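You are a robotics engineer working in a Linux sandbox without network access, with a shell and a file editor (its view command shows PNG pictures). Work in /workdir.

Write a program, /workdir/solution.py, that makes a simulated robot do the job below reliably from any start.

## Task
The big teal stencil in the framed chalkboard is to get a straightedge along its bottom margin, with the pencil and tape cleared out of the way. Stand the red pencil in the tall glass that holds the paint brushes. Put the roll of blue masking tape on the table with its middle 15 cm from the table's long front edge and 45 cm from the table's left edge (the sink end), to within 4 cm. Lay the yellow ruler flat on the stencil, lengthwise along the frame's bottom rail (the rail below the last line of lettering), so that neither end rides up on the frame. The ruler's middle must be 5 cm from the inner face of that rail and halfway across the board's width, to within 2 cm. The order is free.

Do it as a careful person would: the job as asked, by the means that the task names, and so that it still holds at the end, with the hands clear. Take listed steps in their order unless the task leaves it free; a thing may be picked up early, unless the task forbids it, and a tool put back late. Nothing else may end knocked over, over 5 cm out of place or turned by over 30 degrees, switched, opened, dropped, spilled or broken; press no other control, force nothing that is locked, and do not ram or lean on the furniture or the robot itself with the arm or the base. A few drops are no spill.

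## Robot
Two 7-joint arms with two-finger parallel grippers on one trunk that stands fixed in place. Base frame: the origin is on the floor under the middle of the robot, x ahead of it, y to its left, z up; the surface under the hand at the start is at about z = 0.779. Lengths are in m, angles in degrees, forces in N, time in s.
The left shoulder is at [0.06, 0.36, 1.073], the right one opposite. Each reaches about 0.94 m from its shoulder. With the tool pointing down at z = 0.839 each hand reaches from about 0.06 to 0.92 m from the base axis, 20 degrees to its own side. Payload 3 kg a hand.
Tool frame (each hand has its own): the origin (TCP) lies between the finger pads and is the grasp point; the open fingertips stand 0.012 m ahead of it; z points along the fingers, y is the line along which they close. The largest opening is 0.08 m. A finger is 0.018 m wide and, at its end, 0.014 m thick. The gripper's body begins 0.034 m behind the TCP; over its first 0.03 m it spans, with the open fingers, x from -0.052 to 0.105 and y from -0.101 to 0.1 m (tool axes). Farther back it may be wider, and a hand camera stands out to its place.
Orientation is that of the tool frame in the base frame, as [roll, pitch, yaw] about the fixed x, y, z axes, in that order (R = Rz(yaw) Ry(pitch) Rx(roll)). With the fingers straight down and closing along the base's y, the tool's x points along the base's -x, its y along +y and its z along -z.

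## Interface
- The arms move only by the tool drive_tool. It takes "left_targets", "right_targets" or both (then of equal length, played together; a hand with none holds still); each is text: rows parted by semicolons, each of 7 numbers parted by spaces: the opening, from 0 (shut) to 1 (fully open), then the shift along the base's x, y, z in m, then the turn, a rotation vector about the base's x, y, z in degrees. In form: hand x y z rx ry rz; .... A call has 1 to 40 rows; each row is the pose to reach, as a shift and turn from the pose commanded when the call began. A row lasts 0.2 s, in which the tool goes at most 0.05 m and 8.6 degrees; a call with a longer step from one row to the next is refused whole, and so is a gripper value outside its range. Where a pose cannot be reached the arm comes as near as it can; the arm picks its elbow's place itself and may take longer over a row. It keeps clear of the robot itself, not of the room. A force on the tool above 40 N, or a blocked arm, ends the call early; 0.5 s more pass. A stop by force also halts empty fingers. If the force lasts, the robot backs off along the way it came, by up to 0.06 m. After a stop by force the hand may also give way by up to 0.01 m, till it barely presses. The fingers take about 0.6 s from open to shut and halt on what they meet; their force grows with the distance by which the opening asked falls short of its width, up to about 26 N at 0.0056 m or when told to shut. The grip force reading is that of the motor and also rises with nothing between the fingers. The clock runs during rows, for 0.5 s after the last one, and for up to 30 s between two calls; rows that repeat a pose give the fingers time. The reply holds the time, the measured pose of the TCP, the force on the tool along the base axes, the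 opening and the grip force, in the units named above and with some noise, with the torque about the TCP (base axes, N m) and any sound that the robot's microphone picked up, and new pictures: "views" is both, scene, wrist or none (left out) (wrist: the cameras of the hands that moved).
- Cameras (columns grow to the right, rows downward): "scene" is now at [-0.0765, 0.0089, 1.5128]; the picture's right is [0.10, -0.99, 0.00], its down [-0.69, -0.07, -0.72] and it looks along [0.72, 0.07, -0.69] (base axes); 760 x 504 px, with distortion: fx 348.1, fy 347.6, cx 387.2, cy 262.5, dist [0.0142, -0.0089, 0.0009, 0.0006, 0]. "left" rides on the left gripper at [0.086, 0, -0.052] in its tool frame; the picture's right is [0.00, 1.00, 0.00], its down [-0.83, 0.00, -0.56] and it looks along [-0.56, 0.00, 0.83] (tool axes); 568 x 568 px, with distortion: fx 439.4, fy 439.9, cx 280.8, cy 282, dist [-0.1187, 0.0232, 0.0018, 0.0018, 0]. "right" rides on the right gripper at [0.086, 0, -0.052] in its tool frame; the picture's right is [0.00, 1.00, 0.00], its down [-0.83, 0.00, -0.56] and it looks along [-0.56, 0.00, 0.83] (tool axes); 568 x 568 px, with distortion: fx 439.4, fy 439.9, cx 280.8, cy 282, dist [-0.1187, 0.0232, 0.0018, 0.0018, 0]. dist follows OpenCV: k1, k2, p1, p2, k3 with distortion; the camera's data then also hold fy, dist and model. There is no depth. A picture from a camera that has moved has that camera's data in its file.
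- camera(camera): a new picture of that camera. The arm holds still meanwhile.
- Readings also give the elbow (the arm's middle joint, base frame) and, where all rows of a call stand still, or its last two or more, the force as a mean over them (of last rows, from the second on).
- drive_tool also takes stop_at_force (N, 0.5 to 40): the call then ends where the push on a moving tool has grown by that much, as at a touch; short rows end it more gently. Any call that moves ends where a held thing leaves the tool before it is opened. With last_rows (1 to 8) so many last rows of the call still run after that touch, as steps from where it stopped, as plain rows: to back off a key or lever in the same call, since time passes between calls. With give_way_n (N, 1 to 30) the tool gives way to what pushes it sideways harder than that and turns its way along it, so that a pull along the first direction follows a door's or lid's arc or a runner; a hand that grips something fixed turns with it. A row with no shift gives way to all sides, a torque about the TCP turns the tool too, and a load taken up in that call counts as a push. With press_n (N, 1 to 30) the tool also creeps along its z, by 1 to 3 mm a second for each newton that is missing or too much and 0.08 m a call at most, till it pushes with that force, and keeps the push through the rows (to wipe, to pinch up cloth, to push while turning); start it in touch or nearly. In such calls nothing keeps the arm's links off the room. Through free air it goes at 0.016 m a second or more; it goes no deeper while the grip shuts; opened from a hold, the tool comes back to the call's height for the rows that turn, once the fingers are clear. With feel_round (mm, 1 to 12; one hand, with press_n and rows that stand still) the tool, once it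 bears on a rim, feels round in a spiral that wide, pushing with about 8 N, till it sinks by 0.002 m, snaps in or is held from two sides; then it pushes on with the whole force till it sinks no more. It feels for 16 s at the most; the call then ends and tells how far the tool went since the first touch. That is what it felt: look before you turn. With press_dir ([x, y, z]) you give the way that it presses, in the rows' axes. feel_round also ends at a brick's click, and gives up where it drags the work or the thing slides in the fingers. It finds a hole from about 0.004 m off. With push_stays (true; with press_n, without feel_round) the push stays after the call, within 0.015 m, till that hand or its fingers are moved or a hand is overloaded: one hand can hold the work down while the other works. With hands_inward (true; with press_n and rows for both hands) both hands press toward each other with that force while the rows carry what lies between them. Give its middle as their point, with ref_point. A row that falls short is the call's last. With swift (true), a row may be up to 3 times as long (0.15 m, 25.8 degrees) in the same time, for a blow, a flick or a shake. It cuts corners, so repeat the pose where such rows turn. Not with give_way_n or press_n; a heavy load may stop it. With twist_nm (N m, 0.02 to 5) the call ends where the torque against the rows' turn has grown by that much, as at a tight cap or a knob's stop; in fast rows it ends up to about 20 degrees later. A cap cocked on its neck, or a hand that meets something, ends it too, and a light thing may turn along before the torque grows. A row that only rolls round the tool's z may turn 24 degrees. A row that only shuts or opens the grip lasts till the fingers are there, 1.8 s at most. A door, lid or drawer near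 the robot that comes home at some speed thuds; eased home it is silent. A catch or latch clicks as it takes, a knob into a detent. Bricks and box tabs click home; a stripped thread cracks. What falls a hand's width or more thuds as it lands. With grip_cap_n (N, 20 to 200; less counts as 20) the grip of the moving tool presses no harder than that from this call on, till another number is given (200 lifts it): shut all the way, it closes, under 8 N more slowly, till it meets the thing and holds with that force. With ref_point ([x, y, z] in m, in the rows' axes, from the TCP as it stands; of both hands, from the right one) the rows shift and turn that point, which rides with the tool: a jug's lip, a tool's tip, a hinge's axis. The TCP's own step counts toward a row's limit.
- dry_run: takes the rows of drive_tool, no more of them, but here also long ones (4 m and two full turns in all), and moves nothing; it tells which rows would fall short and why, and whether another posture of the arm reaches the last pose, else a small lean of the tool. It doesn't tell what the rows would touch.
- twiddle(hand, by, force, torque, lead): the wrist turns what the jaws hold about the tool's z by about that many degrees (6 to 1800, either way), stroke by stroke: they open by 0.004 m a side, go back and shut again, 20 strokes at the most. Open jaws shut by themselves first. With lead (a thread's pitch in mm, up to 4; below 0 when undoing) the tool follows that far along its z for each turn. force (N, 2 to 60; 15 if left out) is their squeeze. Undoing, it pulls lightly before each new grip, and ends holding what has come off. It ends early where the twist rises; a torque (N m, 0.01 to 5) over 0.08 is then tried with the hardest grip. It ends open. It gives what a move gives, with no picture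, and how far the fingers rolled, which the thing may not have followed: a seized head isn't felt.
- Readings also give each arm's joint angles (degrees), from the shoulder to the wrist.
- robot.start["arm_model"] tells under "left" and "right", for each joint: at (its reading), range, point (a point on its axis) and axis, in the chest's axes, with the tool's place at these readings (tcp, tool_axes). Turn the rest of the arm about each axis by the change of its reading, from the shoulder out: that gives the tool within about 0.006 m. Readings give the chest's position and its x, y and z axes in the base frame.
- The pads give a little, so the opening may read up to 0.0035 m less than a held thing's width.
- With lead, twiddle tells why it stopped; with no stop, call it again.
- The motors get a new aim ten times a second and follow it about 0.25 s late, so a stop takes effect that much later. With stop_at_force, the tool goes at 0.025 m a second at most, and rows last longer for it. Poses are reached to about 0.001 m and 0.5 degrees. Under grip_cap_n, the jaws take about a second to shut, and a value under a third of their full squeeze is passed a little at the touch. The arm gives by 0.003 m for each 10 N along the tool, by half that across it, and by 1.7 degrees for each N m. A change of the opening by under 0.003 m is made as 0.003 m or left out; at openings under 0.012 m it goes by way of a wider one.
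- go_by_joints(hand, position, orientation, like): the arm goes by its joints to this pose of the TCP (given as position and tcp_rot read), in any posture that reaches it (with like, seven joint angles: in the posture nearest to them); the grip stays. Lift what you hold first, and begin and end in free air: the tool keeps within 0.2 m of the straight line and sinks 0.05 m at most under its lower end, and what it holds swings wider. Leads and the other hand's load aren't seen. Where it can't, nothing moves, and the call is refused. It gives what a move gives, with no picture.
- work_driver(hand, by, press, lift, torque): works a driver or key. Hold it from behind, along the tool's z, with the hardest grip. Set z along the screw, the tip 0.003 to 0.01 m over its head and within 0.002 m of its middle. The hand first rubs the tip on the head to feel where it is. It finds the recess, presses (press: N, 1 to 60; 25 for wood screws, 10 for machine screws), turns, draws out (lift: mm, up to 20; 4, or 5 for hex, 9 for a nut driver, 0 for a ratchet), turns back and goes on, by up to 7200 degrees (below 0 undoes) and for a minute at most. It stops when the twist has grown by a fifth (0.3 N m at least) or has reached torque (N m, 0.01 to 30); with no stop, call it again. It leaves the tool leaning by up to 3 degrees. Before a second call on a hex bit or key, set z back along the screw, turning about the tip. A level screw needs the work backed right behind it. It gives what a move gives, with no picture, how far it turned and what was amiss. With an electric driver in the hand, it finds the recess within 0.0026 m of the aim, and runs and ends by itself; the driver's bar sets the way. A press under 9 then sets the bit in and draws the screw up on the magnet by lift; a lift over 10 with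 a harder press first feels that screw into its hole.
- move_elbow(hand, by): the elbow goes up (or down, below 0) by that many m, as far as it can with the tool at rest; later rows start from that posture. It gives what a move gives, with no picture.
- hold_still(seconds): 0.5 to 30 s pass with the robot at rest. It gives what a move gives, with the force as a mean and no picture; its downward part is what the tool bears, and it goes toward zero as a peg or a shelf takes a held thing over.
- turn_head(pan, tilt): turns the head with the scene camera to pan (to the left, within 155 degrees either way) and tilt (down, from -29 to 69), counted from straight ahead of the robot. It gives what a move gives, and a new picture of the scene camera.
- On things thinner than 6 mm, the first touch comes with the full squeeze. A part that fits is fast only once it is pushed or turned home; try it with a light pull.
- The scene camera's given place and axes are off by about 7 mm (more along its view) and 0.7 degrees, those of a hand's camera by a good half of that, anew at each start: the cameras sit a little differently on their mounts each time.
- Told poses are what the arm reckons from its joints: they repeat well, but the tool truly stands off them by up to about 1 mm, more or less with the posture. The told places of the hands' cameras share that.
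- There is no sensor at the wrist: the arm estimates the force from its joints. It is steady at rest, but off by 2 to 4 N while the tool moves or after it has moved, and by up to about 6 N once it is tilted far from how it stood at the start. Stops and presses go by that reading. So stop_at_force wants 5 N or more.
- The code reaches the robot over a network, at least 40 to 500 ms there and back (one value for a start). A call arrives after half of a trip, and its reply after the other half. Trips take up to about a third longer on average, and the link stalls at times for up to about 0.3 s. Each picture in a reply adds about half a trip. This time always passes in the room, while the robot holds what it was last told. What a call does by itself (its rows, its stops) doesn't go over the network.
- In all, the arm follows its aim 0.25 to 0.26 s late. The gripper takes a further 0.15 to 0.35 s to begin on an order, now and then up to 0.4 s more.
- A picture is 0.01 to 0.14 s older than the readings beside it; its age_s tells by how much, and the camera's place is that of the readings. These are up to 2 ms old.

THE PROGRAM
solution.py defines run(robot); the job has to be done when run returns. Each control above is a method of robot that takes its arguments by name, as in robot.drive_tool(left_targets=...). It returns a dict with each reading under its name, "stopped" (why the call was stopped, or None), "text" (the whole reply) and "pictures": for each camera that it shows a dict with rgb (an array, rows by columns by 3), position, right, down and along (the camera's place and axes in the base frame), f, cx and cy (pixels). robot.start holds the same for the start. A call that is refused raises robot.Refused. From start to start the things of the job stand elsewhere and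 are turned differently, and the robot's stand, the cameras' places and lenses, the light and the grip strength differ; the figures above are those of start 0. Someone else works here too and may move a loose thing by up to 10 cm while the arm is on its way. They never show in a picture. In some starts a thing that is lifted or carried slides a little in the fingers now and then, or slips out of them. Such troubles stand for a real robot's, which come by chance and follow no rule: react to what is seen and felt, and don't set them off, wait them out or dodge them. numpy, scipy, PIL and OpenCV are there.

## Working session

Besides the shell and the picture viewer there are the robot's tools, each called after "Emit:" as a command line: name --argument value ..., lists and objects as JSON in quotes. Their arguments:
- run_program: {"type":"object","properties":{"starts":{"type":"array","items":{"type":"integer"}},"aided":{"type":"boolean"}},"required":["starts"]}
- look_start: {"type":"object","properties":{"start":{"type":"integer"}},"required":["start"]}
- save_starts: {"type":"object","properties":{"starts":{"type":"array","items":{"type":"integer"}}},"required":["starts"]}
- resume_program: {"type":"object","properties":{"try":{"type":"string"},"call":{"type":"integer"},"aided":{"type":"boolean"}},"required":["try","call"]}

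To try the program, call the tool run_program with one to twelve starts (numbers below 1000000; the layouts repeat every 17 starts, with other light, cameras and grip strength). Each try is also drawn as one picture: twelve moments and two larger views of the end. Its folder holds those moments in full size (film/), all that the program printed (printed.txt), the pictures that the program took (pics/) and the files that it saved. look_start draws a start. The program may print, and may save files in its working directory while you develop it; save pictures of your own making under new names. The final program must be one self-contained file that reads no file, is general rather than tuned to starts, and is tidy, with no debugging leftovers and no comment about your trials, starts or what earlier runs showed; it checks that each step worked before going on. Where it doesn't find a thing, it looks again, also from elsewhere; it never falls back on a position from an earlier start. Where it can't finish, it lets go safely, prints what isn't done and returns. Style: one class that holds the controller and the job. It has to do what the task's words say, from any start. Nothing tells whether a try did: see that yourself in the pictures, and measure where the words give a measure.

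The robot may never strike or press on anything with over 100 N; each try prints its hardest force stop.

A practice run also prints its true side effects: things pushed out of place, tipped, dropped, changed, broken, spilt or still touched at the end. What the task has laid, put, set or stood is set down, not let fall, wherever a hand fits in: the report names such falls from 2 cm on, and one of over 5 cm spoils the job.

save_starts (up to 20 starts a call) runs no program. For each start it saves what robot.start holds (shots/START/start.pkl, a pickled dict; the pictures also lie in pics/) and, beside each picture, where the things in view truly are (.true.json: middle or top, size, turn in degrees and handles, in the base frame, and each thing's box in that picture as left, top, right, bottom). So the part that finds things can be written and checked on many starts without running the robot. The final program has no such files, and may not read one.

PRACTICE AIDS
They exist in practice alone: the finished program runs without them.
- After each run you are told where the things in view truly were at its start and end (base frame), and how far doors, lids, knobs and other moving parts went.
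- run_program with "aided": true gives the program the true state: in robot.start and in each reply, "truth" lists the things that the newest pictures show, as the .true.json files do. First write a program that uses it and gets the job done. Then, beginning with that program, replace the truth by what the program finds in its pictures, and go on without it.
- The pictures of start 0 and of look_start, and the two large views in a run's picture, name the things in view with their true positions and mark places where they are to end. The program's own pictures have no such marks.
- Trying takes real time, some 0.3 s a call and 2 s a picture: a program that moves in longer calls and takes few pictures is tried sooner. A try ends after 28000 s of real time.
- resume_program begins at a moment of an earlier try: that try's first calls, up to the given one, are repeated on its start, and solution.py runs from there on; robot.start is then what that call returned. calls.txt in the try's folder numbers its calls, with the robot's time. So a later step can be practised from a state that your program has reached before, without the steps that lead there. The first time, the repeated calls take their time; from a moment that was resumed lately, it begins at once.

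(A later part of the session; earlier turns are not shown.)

View /workdir/dev/a.png

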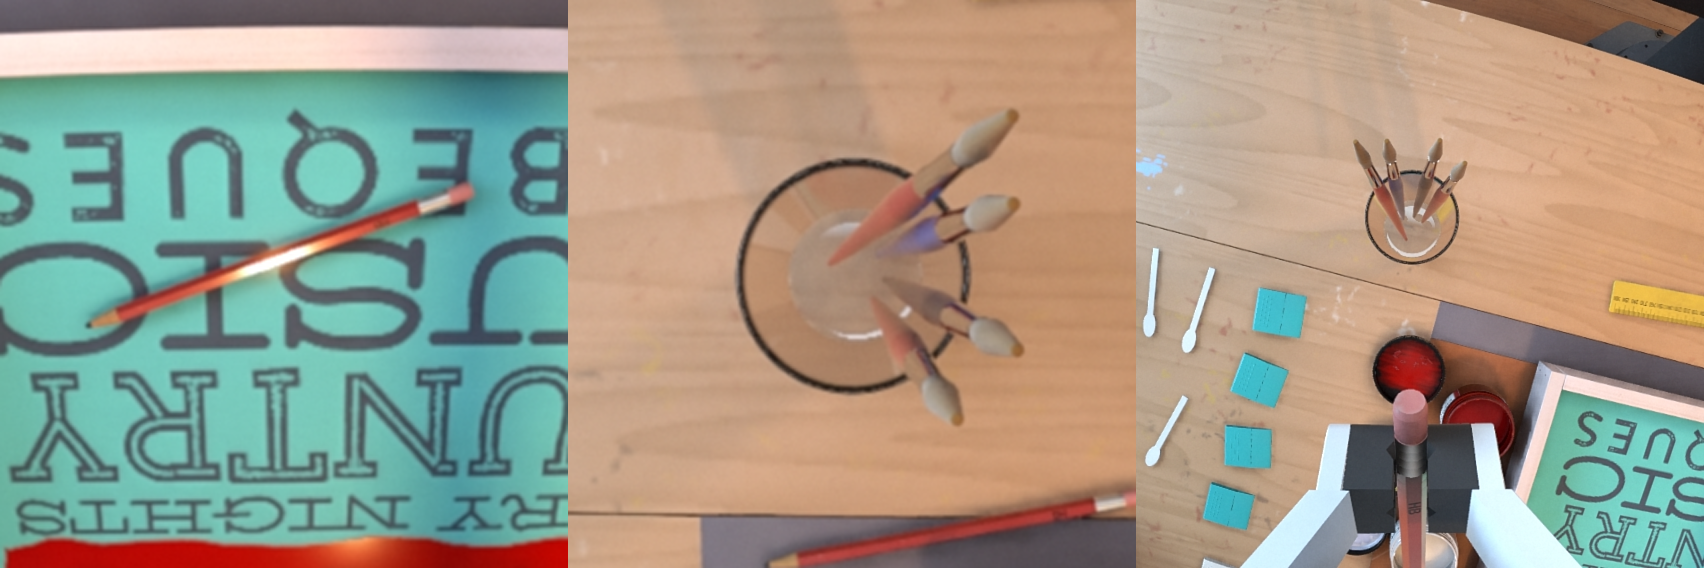

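```bash
cd /workdir; cat dev/job.py | head -470
```

```text
"""Clear the pencil and the tape off the stencil and lay the ruler along the frame's bottom rail.

Lengths are in m and angles in degrees, in the robot's base frame.
A pose is [x, y, z, yaw, pitch] of a TCP: at pitch 0 the fingers point down, at pitch 90 they are level, and
yaw is the heading of the side of the hand that faces away from its camera.
A place is [x, y, angle] of a thing. A grip is [along, across, yaw] of a TCP relative to a place.
A step that goes wrong raises RuntimeError; the hands are then cleared and the step is begun afresh.
"""
import itertools

import cv2
import numpy as np
from scipy import ndimage
from scipy.optimize import least_squares
from scipy.spatial.transform import Rotation


class Job:
    # What the task asks
    TAPE_FROM_FRONT, TAPE_FROM_LEFT, TAPE_WITHIN = 0.15, 0.45, 0.025
    RULER_FROM_RAIL, RULER_WITHIN, RULER_SKEW = 0.05, 0.014, 4
    FINGER_ROOM = 0.004

    # Heights and sizes of the things
    TABLE_Z = 0.779
    STENCIL_Z = TABLE_Z + 0.010
    RAIL_Z, RAIL_WIDTH, FRAME_DEPTH = TABLE_Z + 0.049, 0.015, 0.62
    FLOOR_Z, RIM_Z, BRUSH_RADIUS = TABLE_Z + 0.014, TABLE_Z + 0.150, 0.05
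    ERASER_END, FERRULE_END, PAINT_END, PENCIL_LENGTH = 0.010, 0.024, 0.159, 0.172
    SIZE = {"ruler": (0.312, 0.034), "pencil": (PENCIL_LENGTH, 0.0075)}
    TAPE_RADIUS, TAPE_WALL_RADIUS = 0.056, 0.047
    FACE_HEIGHT = {"tape": 0.025, "pencil": 0.004, "ruler": 0.003}
    TAPE_BANDS = ((0.030, 0.040, -0.6), (0.043, 0.055, 1.0), (0.066, 0.072, -0.4))
    RIM_BANDS = ((0.025, 0.028, -0.5), (0.030, 0.032, 1.0), (0.034, 0.037, -0.5))

    # The hands and how they are used
    SIDE = {"left": 1, "right": -1}
    SHOULDER, REST = np.array([0.06, 0.36, 1.073]), np.array([0.40, 0.58])
    REST_JOINTS = [-6, -30, -21, 129, -11, 80, -23]
    WRIST_BACK, WRIST_OUT, BENT_ARM = 0.207, 0.088, 0.705
    CAMERA = np.array([0.086, 0.0, -0.052])
    FINGERTIP, FINGER_DEPTH, WIDEST = 0.012, 0.0255, 0.08
    OPENING = {"tape": 0.05, "pencil": 0.022, "ruler": 0.045}
    HELD_WIDTH = {"tape": (0.012, 0.028), "pencil": (0.004, 0.009), "ruler": (0.030, 0.038)}
    FERRULE_GRIP = np.array([0.017 - PENCIL_LENGTH / 2, 0.0, 0.0])
    CARRY_Z, CLEAR_Z, OVER_BRUSHES_Z = TABLE_Z + 0.09, TABLE_Z + 0.32, TABLE_Z + 0.41
    TOUCH_FORCE, GRIP_FORCE = 6, 30

    def __init__(self, robot):
        self.robot = robot
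        self.state = robot.start
        self.setbacks = (RuntimeError, robot.Refused)
        self.pose = {hand: self.read_pose(hand, 0) for hand in self.SIDE}
        self.opening = {hand: self.WIDEST for hand in self.SIDE}
        self.mount = {}
        self.place = {}
        self.frame = self.half_width = self.corner = None
        self.held = self.taken_from = None
        self.laid = set()
        self.misses = dict.fromkeys(self.OPENING, 0)

    # ---------------------------------------------------------------- geometry

    @staticmethod
    def heading(angle):
        return np.stack([np.cos(np.radians(angle)), np.sin(np.radians(angle))], -1)

    @staticmethod
    def wrap(angle, period=360):
        return (angle + period / 2) % period - period / 2

    @staticmethod
    def bearing(vector):
        return np.degrees(np.arctan2(vector[1], vector[0]))

    @staticmethod
    def apart(a, b):
        return np.linalg.norm(a[:2] - b[:2])

    @staticmethod
    def attitude(yaw, pitch):
        return Rotation.from_euler("ZY", [yaw, pitch + 180], degrees=True)

    @staticmethod
    def at_height(pose, z):
        return np.r_[pose[:2], z, pose[3:]]

    @staticmethod
    def box_gap(point, low, high):
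        return np.linalg.norm(np.maximum(0, np.maximum(np.subtract(low, point), np.subtract(point, high))), axis=-1)

    def offset(self, place, along, across, turn=0):
        """The place that lies so far along and across from another one."""
        return np.r_[place[:2] + along * self.heading(place[2]) + across * self.heading(place[2] + 90), place[2] + turn]

    def relative(self, place, points):
        """How far points lie along and across from a place."""
        return (points - place[:2]) @ self.heading(place[2] + np.array([0, 90])).T

    def grid(self, place, half_length, half_width, cell):
        along, across = (np.arange(-round(h / cell), round(h / cell) + 1) * cell for h in (half_length, half_width))
        return place[:2] + along[:, None, None] * self.heading(place[2]) + across[:, None] * self.heading(place[2] + 90)

    def inset(self, points):
        """How far points lie inside the frame's rails."""
        inward, across = np.moveaxis(self.relative(self.frame, points), -1, 0)
        return np.minimum(np.minimum(inward, self.FRAME_DEPTH - inward), self.half_width - np.abs(across))

    def rail_gap(self, points):
        """How far points lie from the nearest rail, on either side of it."""
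        return np.abs(self.inset(points) + self.RAIL_WIDTH / 2) - self.RAIL_WIDTH / 2

    def gap(self, thing, place, points):
        """How far points lie from a thing at a place."""
        if thing == "tape":
            return np.linalg.norm(points - place[:2], axis=-1) - self.TAPE_RADIUS
        half = np.array(self.SIZE[thing]) / 2
        return self.box_gap(self.relative(place, points), -half, half)

    def outline(self, thing, place):
        """Points that cover a thing at a place."""
        if thing == "tape":
            return place[:2] + self.TAPE_RADIUS * self.heading(np.arange(0, 360, 5))
        return self.grid(place, *np.array(self.SIZE[thing]) / 2, 0.002)

    def leans(self, thing, place):
        """Whether a thing lies so near a rail that it may be propped up on it."""
        return self.rail_gap(self.outline(thing, place)).min() < 0.01

    def surface(self, spot):
        """The height of what a thing lies on at this spot."""
        return self.STENCIL_Z if self.inset(spot[:2]) > 0 else self.TABLE_Z

    def face(self, thing, spot):
        """The height of the face by which a thing is recognised from above."""
        return self.RIM_Z if thing == "glass" else self.surface(spot) + self.FACE_HEIGHT[thing]

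    # ---------------------------------------------------------------- moving

    def read_pose(self, hand, yaw_near):
        axes = Rotation.from_euler("xyz", self.state[hand + "_tcp_rot"], degrees=True).as_matrix()
        yaw = yaw_near + self.wrap(self.bearing(axes[:, 1]) - 90 - yaw_near)
        pitch = self.bearing([-axes[2, 2], -axes[:2, 2] @ self.heading(yaw)])
        return np.r_[self.state[hand + "_position"], yaw, pitch]

    def pose_at(self, hand, place, z, pitch=0):
        """A pose at a place, with the yaw wound so that the wrist stays within its range."""
        side = self.SIDE[hand]
        middle = self.bearing(place[:2] - self.SHOULDER[:2] * [1, side]) - 45 * side
        return np.r_[place[:2], z, middle + self.wrap(place[2] - middle), pitch]

    @staticmethod
    def path(start, way, step, turn):
        poses = []
        for target in way:
            change = target - start
            count = int(np.ceil(max(np.linalg.norm(change[:3]) / step, np.hypot(*change[3:]) / turn, 1)))
            poses += [start + change * k / count for k in range(1, count + 1)]
            start = target
        return poses

    def rows(self, hand, poses):
        back = Rotation.from_euler("xyz", self.state[hand + "_tcp_rot"], degrees=True).inv()
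        rows, turn = [], np.zeros(3)
        for pose in poses:
            short = (self.attitude(*pose[3:]) * back).as_rotvec(degrees=True)
            long = short * (1 - 360 / max(np.linalg.norm(short), 1e-6))
            turn = short if np.linalg.norm(short - turn) <= np.linalg.norm(long - turn) else long
            row = [self.opening[hand] / self.WIDEST, *(pose[:3] - self.pose[hand][:3]), *turn]
            rows.append(" ".join(f"{value:.5f}" for value in row))
        return {hand + "_targets": ";".join(rows)}

    def stays_bent(self, hand, *way):
        """Whether the elbow stays bent at the poses and on rising from them. A straight arm can lock."""
        for pose in way:
            tcp = np.r_[pose[:2], max(pose[2], self.CLEAR_Z)]
            x, y, z = self.attitude(*pose[3:]).inv().apply(self.SHOULDER * [1, self.SIDE[hand], 1] - tcp)
            if np.hypot(np.hypot(x, y) - self.WRIST_OUT, z + self.WRIST_BACK) > self.BENT_ARM:
                return False
        return True

    def can_reach(self, hand, *way):
        poses = self.path(self.pose[hand], way, 0.3, 40)
        if len(poses) > 40 or not self.stays_bent(hand, *way):
            return False
        return "fall short" not in self.robot.dry_run(**self.rows(hand, poses))["text"]

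    def move(self, hand, *way, step=0.04, feel=False, press=False):
        """Move through the poses. With feel, end at a touch and tell whether there was one; with press, bear down."""
        poses = self.path(self.pose[hand], way, step, 7)
        guard = {"stop_at_force": self.TOUCH_FORCE} if feel else {"press_n": self.TOUCH_FORCE} if press else {}
        for first in range(0, len(poses), 40):
            part = poses[first:first + 40]
            self.state = self.robot.drive_tool(**self.rows(hand, part), **guard)
            self.pose[hand] = self.read_pose(hand, np.mean([self.pose[hand][3], part[-1][3]]))
            self.check_hold()
            if self.state["stopped"]:
                if feel:
                    return True
                raise RuntimeError(f"the {hand} hand was stopped: {self.state['stopped']}")
            if not press and np.linalg.norm(self.pose[hand][:3] - part[-1][:3]) > 0.01:
                raise RuntimeError(f"the {hand} hand fell short of its aim")
        return False

    def move_up(self, hand, z, **how):
        return self.move(hand, self.at_height(self.pose[hand], z), **how)

    def lower(self, hand, pose, lowest):
        """Feel down to a pose, then slowly on to the lowest height. Gives the height of a touch, or None."""
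        for z, step in ((pose[2], 0.004), (lowest, 0.0012)):
            touches = []
            while self.pose[hand][2] > z + 0.001 and self.move(hand, self.at_height(pose, z), step=step, feel=True):
                touches.append(self.pose[hand][2])
                if z == lowest or len(touches) > 1 and touches[-2] - touches[-1] < 0.003:
                    return touches[-1]
        return None

    def set_fingers(self, hand, opening):
        self.opening[hand] = opening
        row = f"{opening / self.WIDEST:.5f} 0 0 0 0 0 0"
        self.state = self.robot.drive_tool(**{hand + "_targets": ";".join([row] * 3)}, grip_cap_n=self.GRIP_FORCE)
        self.pose[hand] = self.read_pose(hand, self.pose[hand][3])

    def let_go(self, hand, thing):
        """Come just clear of the surface, so that the fingertips do not scrape it, and open them."""
        touch = self.pose[hand][2]
        for _ in range(3):
            if self.pose[hand][2] < touch + 0.001:
                self.move_up(hand, self.pose[hand][2] + 0.002)
        self.held = None
        self.set_fingers(hand, self.OPENING[thing])

    def holds(self, hand, thing):
        low, high = self.HELD_WIDTH[thing]
        return low < self.state[hand + "_grip_width"] < high

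    def check_hold(self):
        if self.held and not self.holds(*self.held):
            (hand, thing), self.held = self.held, None
            self.place[thing] = np.r_[self.pose[hand][:2], 0]
            raise RuntimeError(f"the {thing} slipped out of the fingers")

    def rise(self, hand):
        """Go straight up till the hand clears everything on the table."""
        if self.pose[hand][2] < self.CLEAR_Z - 0.005:
            self.move_up(hand, self.CLEAR_Z)
        if not self.held:
            self.opening[hand] = self.WIDEST

    def park(self, hand):
        """Bring a hand to its rest, by the joints if the arm cannot go straight there or arrives twisted."""
        rest = np.r_[self.REST * [1, self.SIDE[hand]], self.OVER_BRUSHES_Z, 0, 0]
        if self.apart(self.pose[hand], rest) < 0.02:
            return
        self.rise(hand)
        if self.can_reach(hand, rest):
            self.move(hand, rest)
            if abs(self.state[hand + "_joint angles"][2]) < 45:
                return
        self.state = self.robot.go_by_joints(hand=hand, position=rest[:3].tolist(), orientation=[180, 0, 180],
                                             like=self.REST_JOINTS)
        self.pose[hand] = self.read_pose(hand, 0)

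    def use(self, hand):
        """Make room for one hand."""
        self.park("right" if hand == "left" else "left")
        self.rise(hand)

    def hands_for(self, thing, spot):
        """The hands, the handier one first."""
        left_from = 0.25 if thing in ("pencil", "glass") else -0.25
        return ("left", "right") if spot[1] > left_from else ("right", "left")

    # ---------------------------------------------------------------- pictures

    def shoot(self, camera, reply=None):
        """A new picture (or a reply's), corrected for the camera's mount, with a mask that leaves out the fingers."""
        picture = dict((reply or self.robot.camera(camera=camera))["pictures"][camera])
        v, u = np.indices(picture["rgb"].shape[:2])
        clear = np.pad(np.ones_like(u[3:-3, 3:-3], np.uint8), 3)
        if camera in self.SIDE:
            gap = self.state[camera + "_grip_width"] / 0.21 - 0.06
            clear[(v > picture["cy"] + 0.26 * picture["fy"]) & (np.abs(u - picture["cx"]) > gap * picture["f"])] = 0
        picture.update(clear=clear, smooth=cv2.GaussianBlur(np.float32(picture["rgb"]), (0, 0), 0.7),
                       axes=np.array([picture["right"], picture["down"], picture["along"]]))
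        return self.remount(picture, self.mount.get(camera, np.zeros(6)))

    @staticmethod
    def remount(picture, mount):
        return dict(picture, axes=Rotation.from_rotvec(mount[:3]).as_matrix() @ picture["axes"],
                    position=picture["position"] + mount[3:] @ picture["axes"])

    def view_pose(self, hand, place, z, height, pitch):
        """The pose from which the hand's camera has a point in the middle of its free view."""
        camera = self.attitude(place[2], pitch).apply(self.CAMERA)
        back = (height + camera[2] - z) * np.tan(np.radians(25 - pitch))
        return self.pose_at(hand, self.offset(place, -back, 0) - [*camera[:2], 0], height, pitch)

    def look(self, hand, spot, z, yaw=0, height=CLEAR_Z):
        """A picture of a spot from as steeply above as the arm can reach; None if it cannot."""
        self.use(hand)
        for pitch in (25, 12, 0, -15):
            pose = self.view_pose(hand, np.r_[spot[:2], yaw], z, height, pitch)
            if self.can_reach(hand, pose):
                self.move(hand, pose)
                return self.shoot(hand)
        return None

    def overviews(self):
        """Pictures of the table from the head, with the arms out of the way."""
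        for hand in self.SIDE:
            self.park(hand)
        for pan in (0, -35, 35):
            yield self.shoot("scene", self.robot.turn_head(pan=pan, tilt=45))

    @staticmethod
    def sample(picture, points, z):
        """The picture's colours at points of a level plane, and which of the points it shows."""
        offset = np.dstack([points, np.full(points.shape[:2], z)]) - picture["position"]
        x, y, depth = np.moveaxis(offset @ picture["axes"].T, 2, 0)
        x, y = x / np.maximum(depth, 1e-3), y / np.maximum(depth, 1e-3)
        k1, k2, p1, p2, k3 = picture["dist"]
        r2 = np.minimum(x * x + y * y, 3)
        radial = 1 + r2 * (k1 + r2 * (k2 + r2 * k3))
        u = np.float32(picture["cx"] + picture["f"] * (x * radial + 2 * p1 * x * y + p2 * (r2 + 2 * x * x)))
        v = np.float32(picture["cy"] + picture["fy"] * (y * radial + 2 * p2 * x * y + p1 * (r2 + 2 * y * y)))
        shown = (cv2.remap(picture["clear"], u, v, cv2.INTER_NEAREST) > 0) & (depth > 0) & (r2 < 3)
        return cv2.remap(picture["smooth"], u, v, cv2.INTER_LINEAR), shown

    @staticmethod
    def tint(rgb, colour):
        """How strongly colours lean to the named one, whatever their brightness."""
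        r, g, b = np.moveaxis(rgb, -1, 0)
        warm, green = r - b, 2 * g - r - b
        lead = {"yellow": np.minimum(warm, green), "red": np.minimum(warm, -green),
                "teal": np.minimum(g, b) - r, "blue": b - np.maximum(r, g)}[colour]
        return np.maximum(lead, 0) / (np.maximum(np.maximum(r, g), b) + 15)

    @staticmethod
    def is_wood(rgb):
        r, g, b = np.moveaxis(rgb, -1, 0)
        return (r > 60) & (g > 0.55 * r) & (g < 0.95 * r) & (b > 0.5 * g) & (b < 0.92 * g)

    @staticmethod
    def strokes(rgb, kernel):
        """How much darker than their surroundings lines are that are thinner than the kernel."""
        light = rgb.sum(2)
        around = cv2.morphologyEx(light, cv2.MORPH_CLOSE, kernel)
        return (around - light) / (around + 60)

    @staticmethod
    def peak(score):
        return np.unravel_index(score.argmax(), score.shape)

    @staticmethod
    def largest_patch(mask):
        labels, _ = ndimage.label(cv2.morphologyEx(np.uint8(mask), cv2.MORPH_CLOSE, np.ones((3, 3))))
        return mask & (labels == 1 + np.bincount(labels.ravel(), minlength=2)[1:].argmax())

    # ---------------------------------------------------------------- recognising

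    def see_stencil(self, picture):
        """The stencil's middle, headed away from the rail that it lies against; None if it is not in view."""
        cell = 0.004
        points = self.grid(np.array([0.6, 0, 0]), 0.6, 0.8, cell)
        rgb, shown = self.sample(picture, points, self.STENCIL_Z)
        teal = self.largest_patch(shown & (self.tint(rgb, "teal") > 0.17))
        if teal.sum() * cell ** 2 < 0.03:
            return None
        middle, size, angle = cv2.minAreaRect(np.float32(points[teal]))
        ways = [np.r_[middle, self.wrap(angle + 90 * (size[0] > size[1]) + turn)] for turn in (0, 180)]
        beyond = [self.grid(self.offset(way, min(size) / 2 + 0.06, 0), 0.01, 0.15, cell) for way in ways]
        return ways[np.argmin([np.median(self.sample(picture, strip, self.STENCIL_Z)[0]) for strip in beyond])]

    def see_frame(self, picture, stencil):
        """The middle of the bottom rail's inner face, headed into the frame, and half the board's width."""
        points = self.grid(stencil, 0.22, 0.32, 0.001)
        rgb, shown = self.sample(picture, points, self.STENCIL_Z)
        teal = self.largest_patch(shown & (self.tint(rgb, "teal") > 0.17))
        columns = np.flatnonzero(teal.sum(0) > 30)
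        rows = teal.argmax(0)[columns]
        edge = points[rows, columns][shown[rows - 8, columns]]
        if len(edge) < 250:
            return None
        camera = picture["position"]
        if self.relative(stencil, camera[:2])[0] < np.median(self.relative(stencil, edge)[:, 0]):
            edge += (camera[:2] - edge) * (self.RAIL_Z - self.STENCIL_Z) / (camera[2] - self.STENCIL_Z)
        line = cv2.fitLine(np.float32(edge), cv2.DIST_L1, 0, 1e-4, 1e-4).ravel()
        rail = np.r_[line[2:], stencil[2] + self.wrap(self.bearing(line) + 90 - stencil[2], 180)]

        light = rgb.max(2)
        board = self.largest_patch(teal | shown & (light < 0.35 * np.median(light[teal])))
        rows = np.flatnonzero(teal.sum(1) > 100)
        sides = []
        for ends, outward in ((board.argmax(1), -1), (board.shape[1] - 1 - board[:, ::-1].argmax(1), 1)):
            seen = rows[shown[rows, np.clip(ends[rows] + 5 * outward, 0, board.shape[1] - 1)]]
            if len(seen) < 40:
                return None
            sides.append(np.median(self.relative(rail, points[seen, ends[seen]])[:, 1]))
        return self.offset(rail, 0, np.mean(sides)), (sides[1] - sides[0]) / 2

    def see_corner(self, picture, spot):
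        """The table's front left corner, headed along its left edge; None if it is not in view."""
        found = []
        for angle in np.arange(-15.0, 15.5):
            points = self.grid(np.r_[spot, angle], 0.3, 0.3, 0.003)
            rgb, shown = self.sample(picture, points, self.TABLE_Z)
            light = cv2.medianBlur(np.log(rgb.sum(2) + 15), 5)
            shown = np.pad(shown[3:-3, 3:-3], 3)
            wood = shown & self.is_wood(rgb)
            score = 1
            for axis, inward, box, anchor in ((0, 1, (70, 1), (69, 0)), (1, -1, (1, 60), (0, 0))):
                step = np.roll(light, -inward, axis) - np.roll(light, inward, axis)
                step *= np.roll(wood, -2 * inward, axis) & np.roll(shown, 2 * inward, axis)
                edge = np.clip(step / 0.15, 0, 1) + 0.3 * np.clip(step, 0, 0.6)
                score = score * cv2.blur(edge, box, anchor=anchor, borderType=cv2.BORDER_CONSTANT)
            found.append((score.max(), np.r_[points[self.peak(score)], angle]))
        score, corner = max(found, key=lambda pair: pair[0])
        return corner if score > 0.25 else None

    def ring_score(self, match, bands, side=None):
        """How well a map of 1 mm cells fits rings round each cell: all round, or on one side only."""
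        cells = self.grid(np.zeros(3), bands[-1][1], bands[-1][1], 0.001)
        radius = np.linalg.norm(cells, axis=2)
        part = side is None or cells @ self.heading(side) > radius / 2
        rings = [((radius >= low) & (radius <= high) & part, weight) for low, high, weight in bands]
        kernel = sum(ring * weight / ring.sum() for ring, weight in rings)
        return cv2.filter2D(np.float32(np.clip(match, 0, 1)), -1, kernel, borderType=cv2.BORDER_CONSTANT)

    def see_tape(self, picture, spot, reach):
        """The best match for a blue ring."""
        points = self.grid(np.r_[spot[:2], 0], reach + 0.07, reach + 0.07, 0.001)
        rgb, shown = self.sample(picture, points, self.face("tape", spot))
        score = self.ring_score(self.tint(rgb, "blue") / 0.25 * shown, self.TAPE_BANDS)
        return score.max() / 0.3, np.r_[points[self.peak(score)], 0]

    def see_rim(self, picture, spot, reach):
        """The best match for a thin dark ring that is closed on all sides and has the table showing through it."""
        points = self.grid(np.r_[spot[:2], 0], reach + 0.04, reach + 0.04, 0.001)
        rgb, shown = self.sample(picture, points, self.RIM_Z)
        match = self.strokes(rgb, cv2.getStructuringElement(cv2.MORPH_ELLIPSE, (7, 7))) / 0.2 * shown
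        sides = np.array([self.ring_score(match, self.RIM_BANDS, side) for side in range(0, 360, 45)])
        score = sides.min(0) * np.clip(cv2.blur(np.float32(self.is_wood(rgb)), (65, 65)) / 0.6, 0.3, 1)
        near = np.linalg.norm(points - points[self.peak(score)], axis=2) < 0.004
        return score.max() / 0.19, np.r_[points[self.peak(sides.mean(0) * near)], 0]

    def see_brushes(self, picture, spot, reach):
        """The best match for thin upright strokes that stand on the table, in a picture from the side."""
        points = self.grid(np.r_[spot[:2], 0], reach + 0.02, reach + 0.02, 0.002)
        layers = [self.strokes(self.sample(picture, points, self.TABLE_Z + height)[0], np.ones((1, 9)))
                  for height in np.arange(0.03, 0.2, 0.02)]
        score = np.min([cv2.blur(np.minimum(layer, 0.2), (25, 5)) for layer in layers], axis=0)
        score *= cv2.blur(np.float32(self.is_wood(self.sample(picture, points, self.TABLE_Z)[0])), (45, 45))
        score = np.pad(score[10:-10, 10:-10], 10)
        return score.max() / 0.03, np.r_[points[self.peak(score)], 0]

    def see_bar(self, picture, thing, spot, reach, angles):
        """The best match for the yellow of the ruler or the red of the pencil. Parts out of view count as neutral."""
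        ruler = thing == "ruler"
        length, width = self.SIZE[thing][0] if ruler else self.PAINT_END - self.FERRULE_END, self.SIZE[thing][1]
        close = reach < 0.06
        cell = width / (20 if close and ruler else 8 if close else 4)
        span, breadth = round(length / cell) | 1, round(width / cell)
        found = []
        for angle in angles:
            points = self.grid(np.r_[spot[:2], angle], reach + length / 2, reach + 2 * width, cell)
            rgb, shown = self.sample(picture, points, self.face(thing, spot))
            tint = self.tint(rgb, "yellow" if ruler else "red")
            flank = cv2.blur(tint, (2, 1), anchor=(0, 0))
            beside = np.maximum(np.roll(flank, breadth // 2 + 3, 1), np.roll(flank, -breadth // 2 - 2, 1))
```

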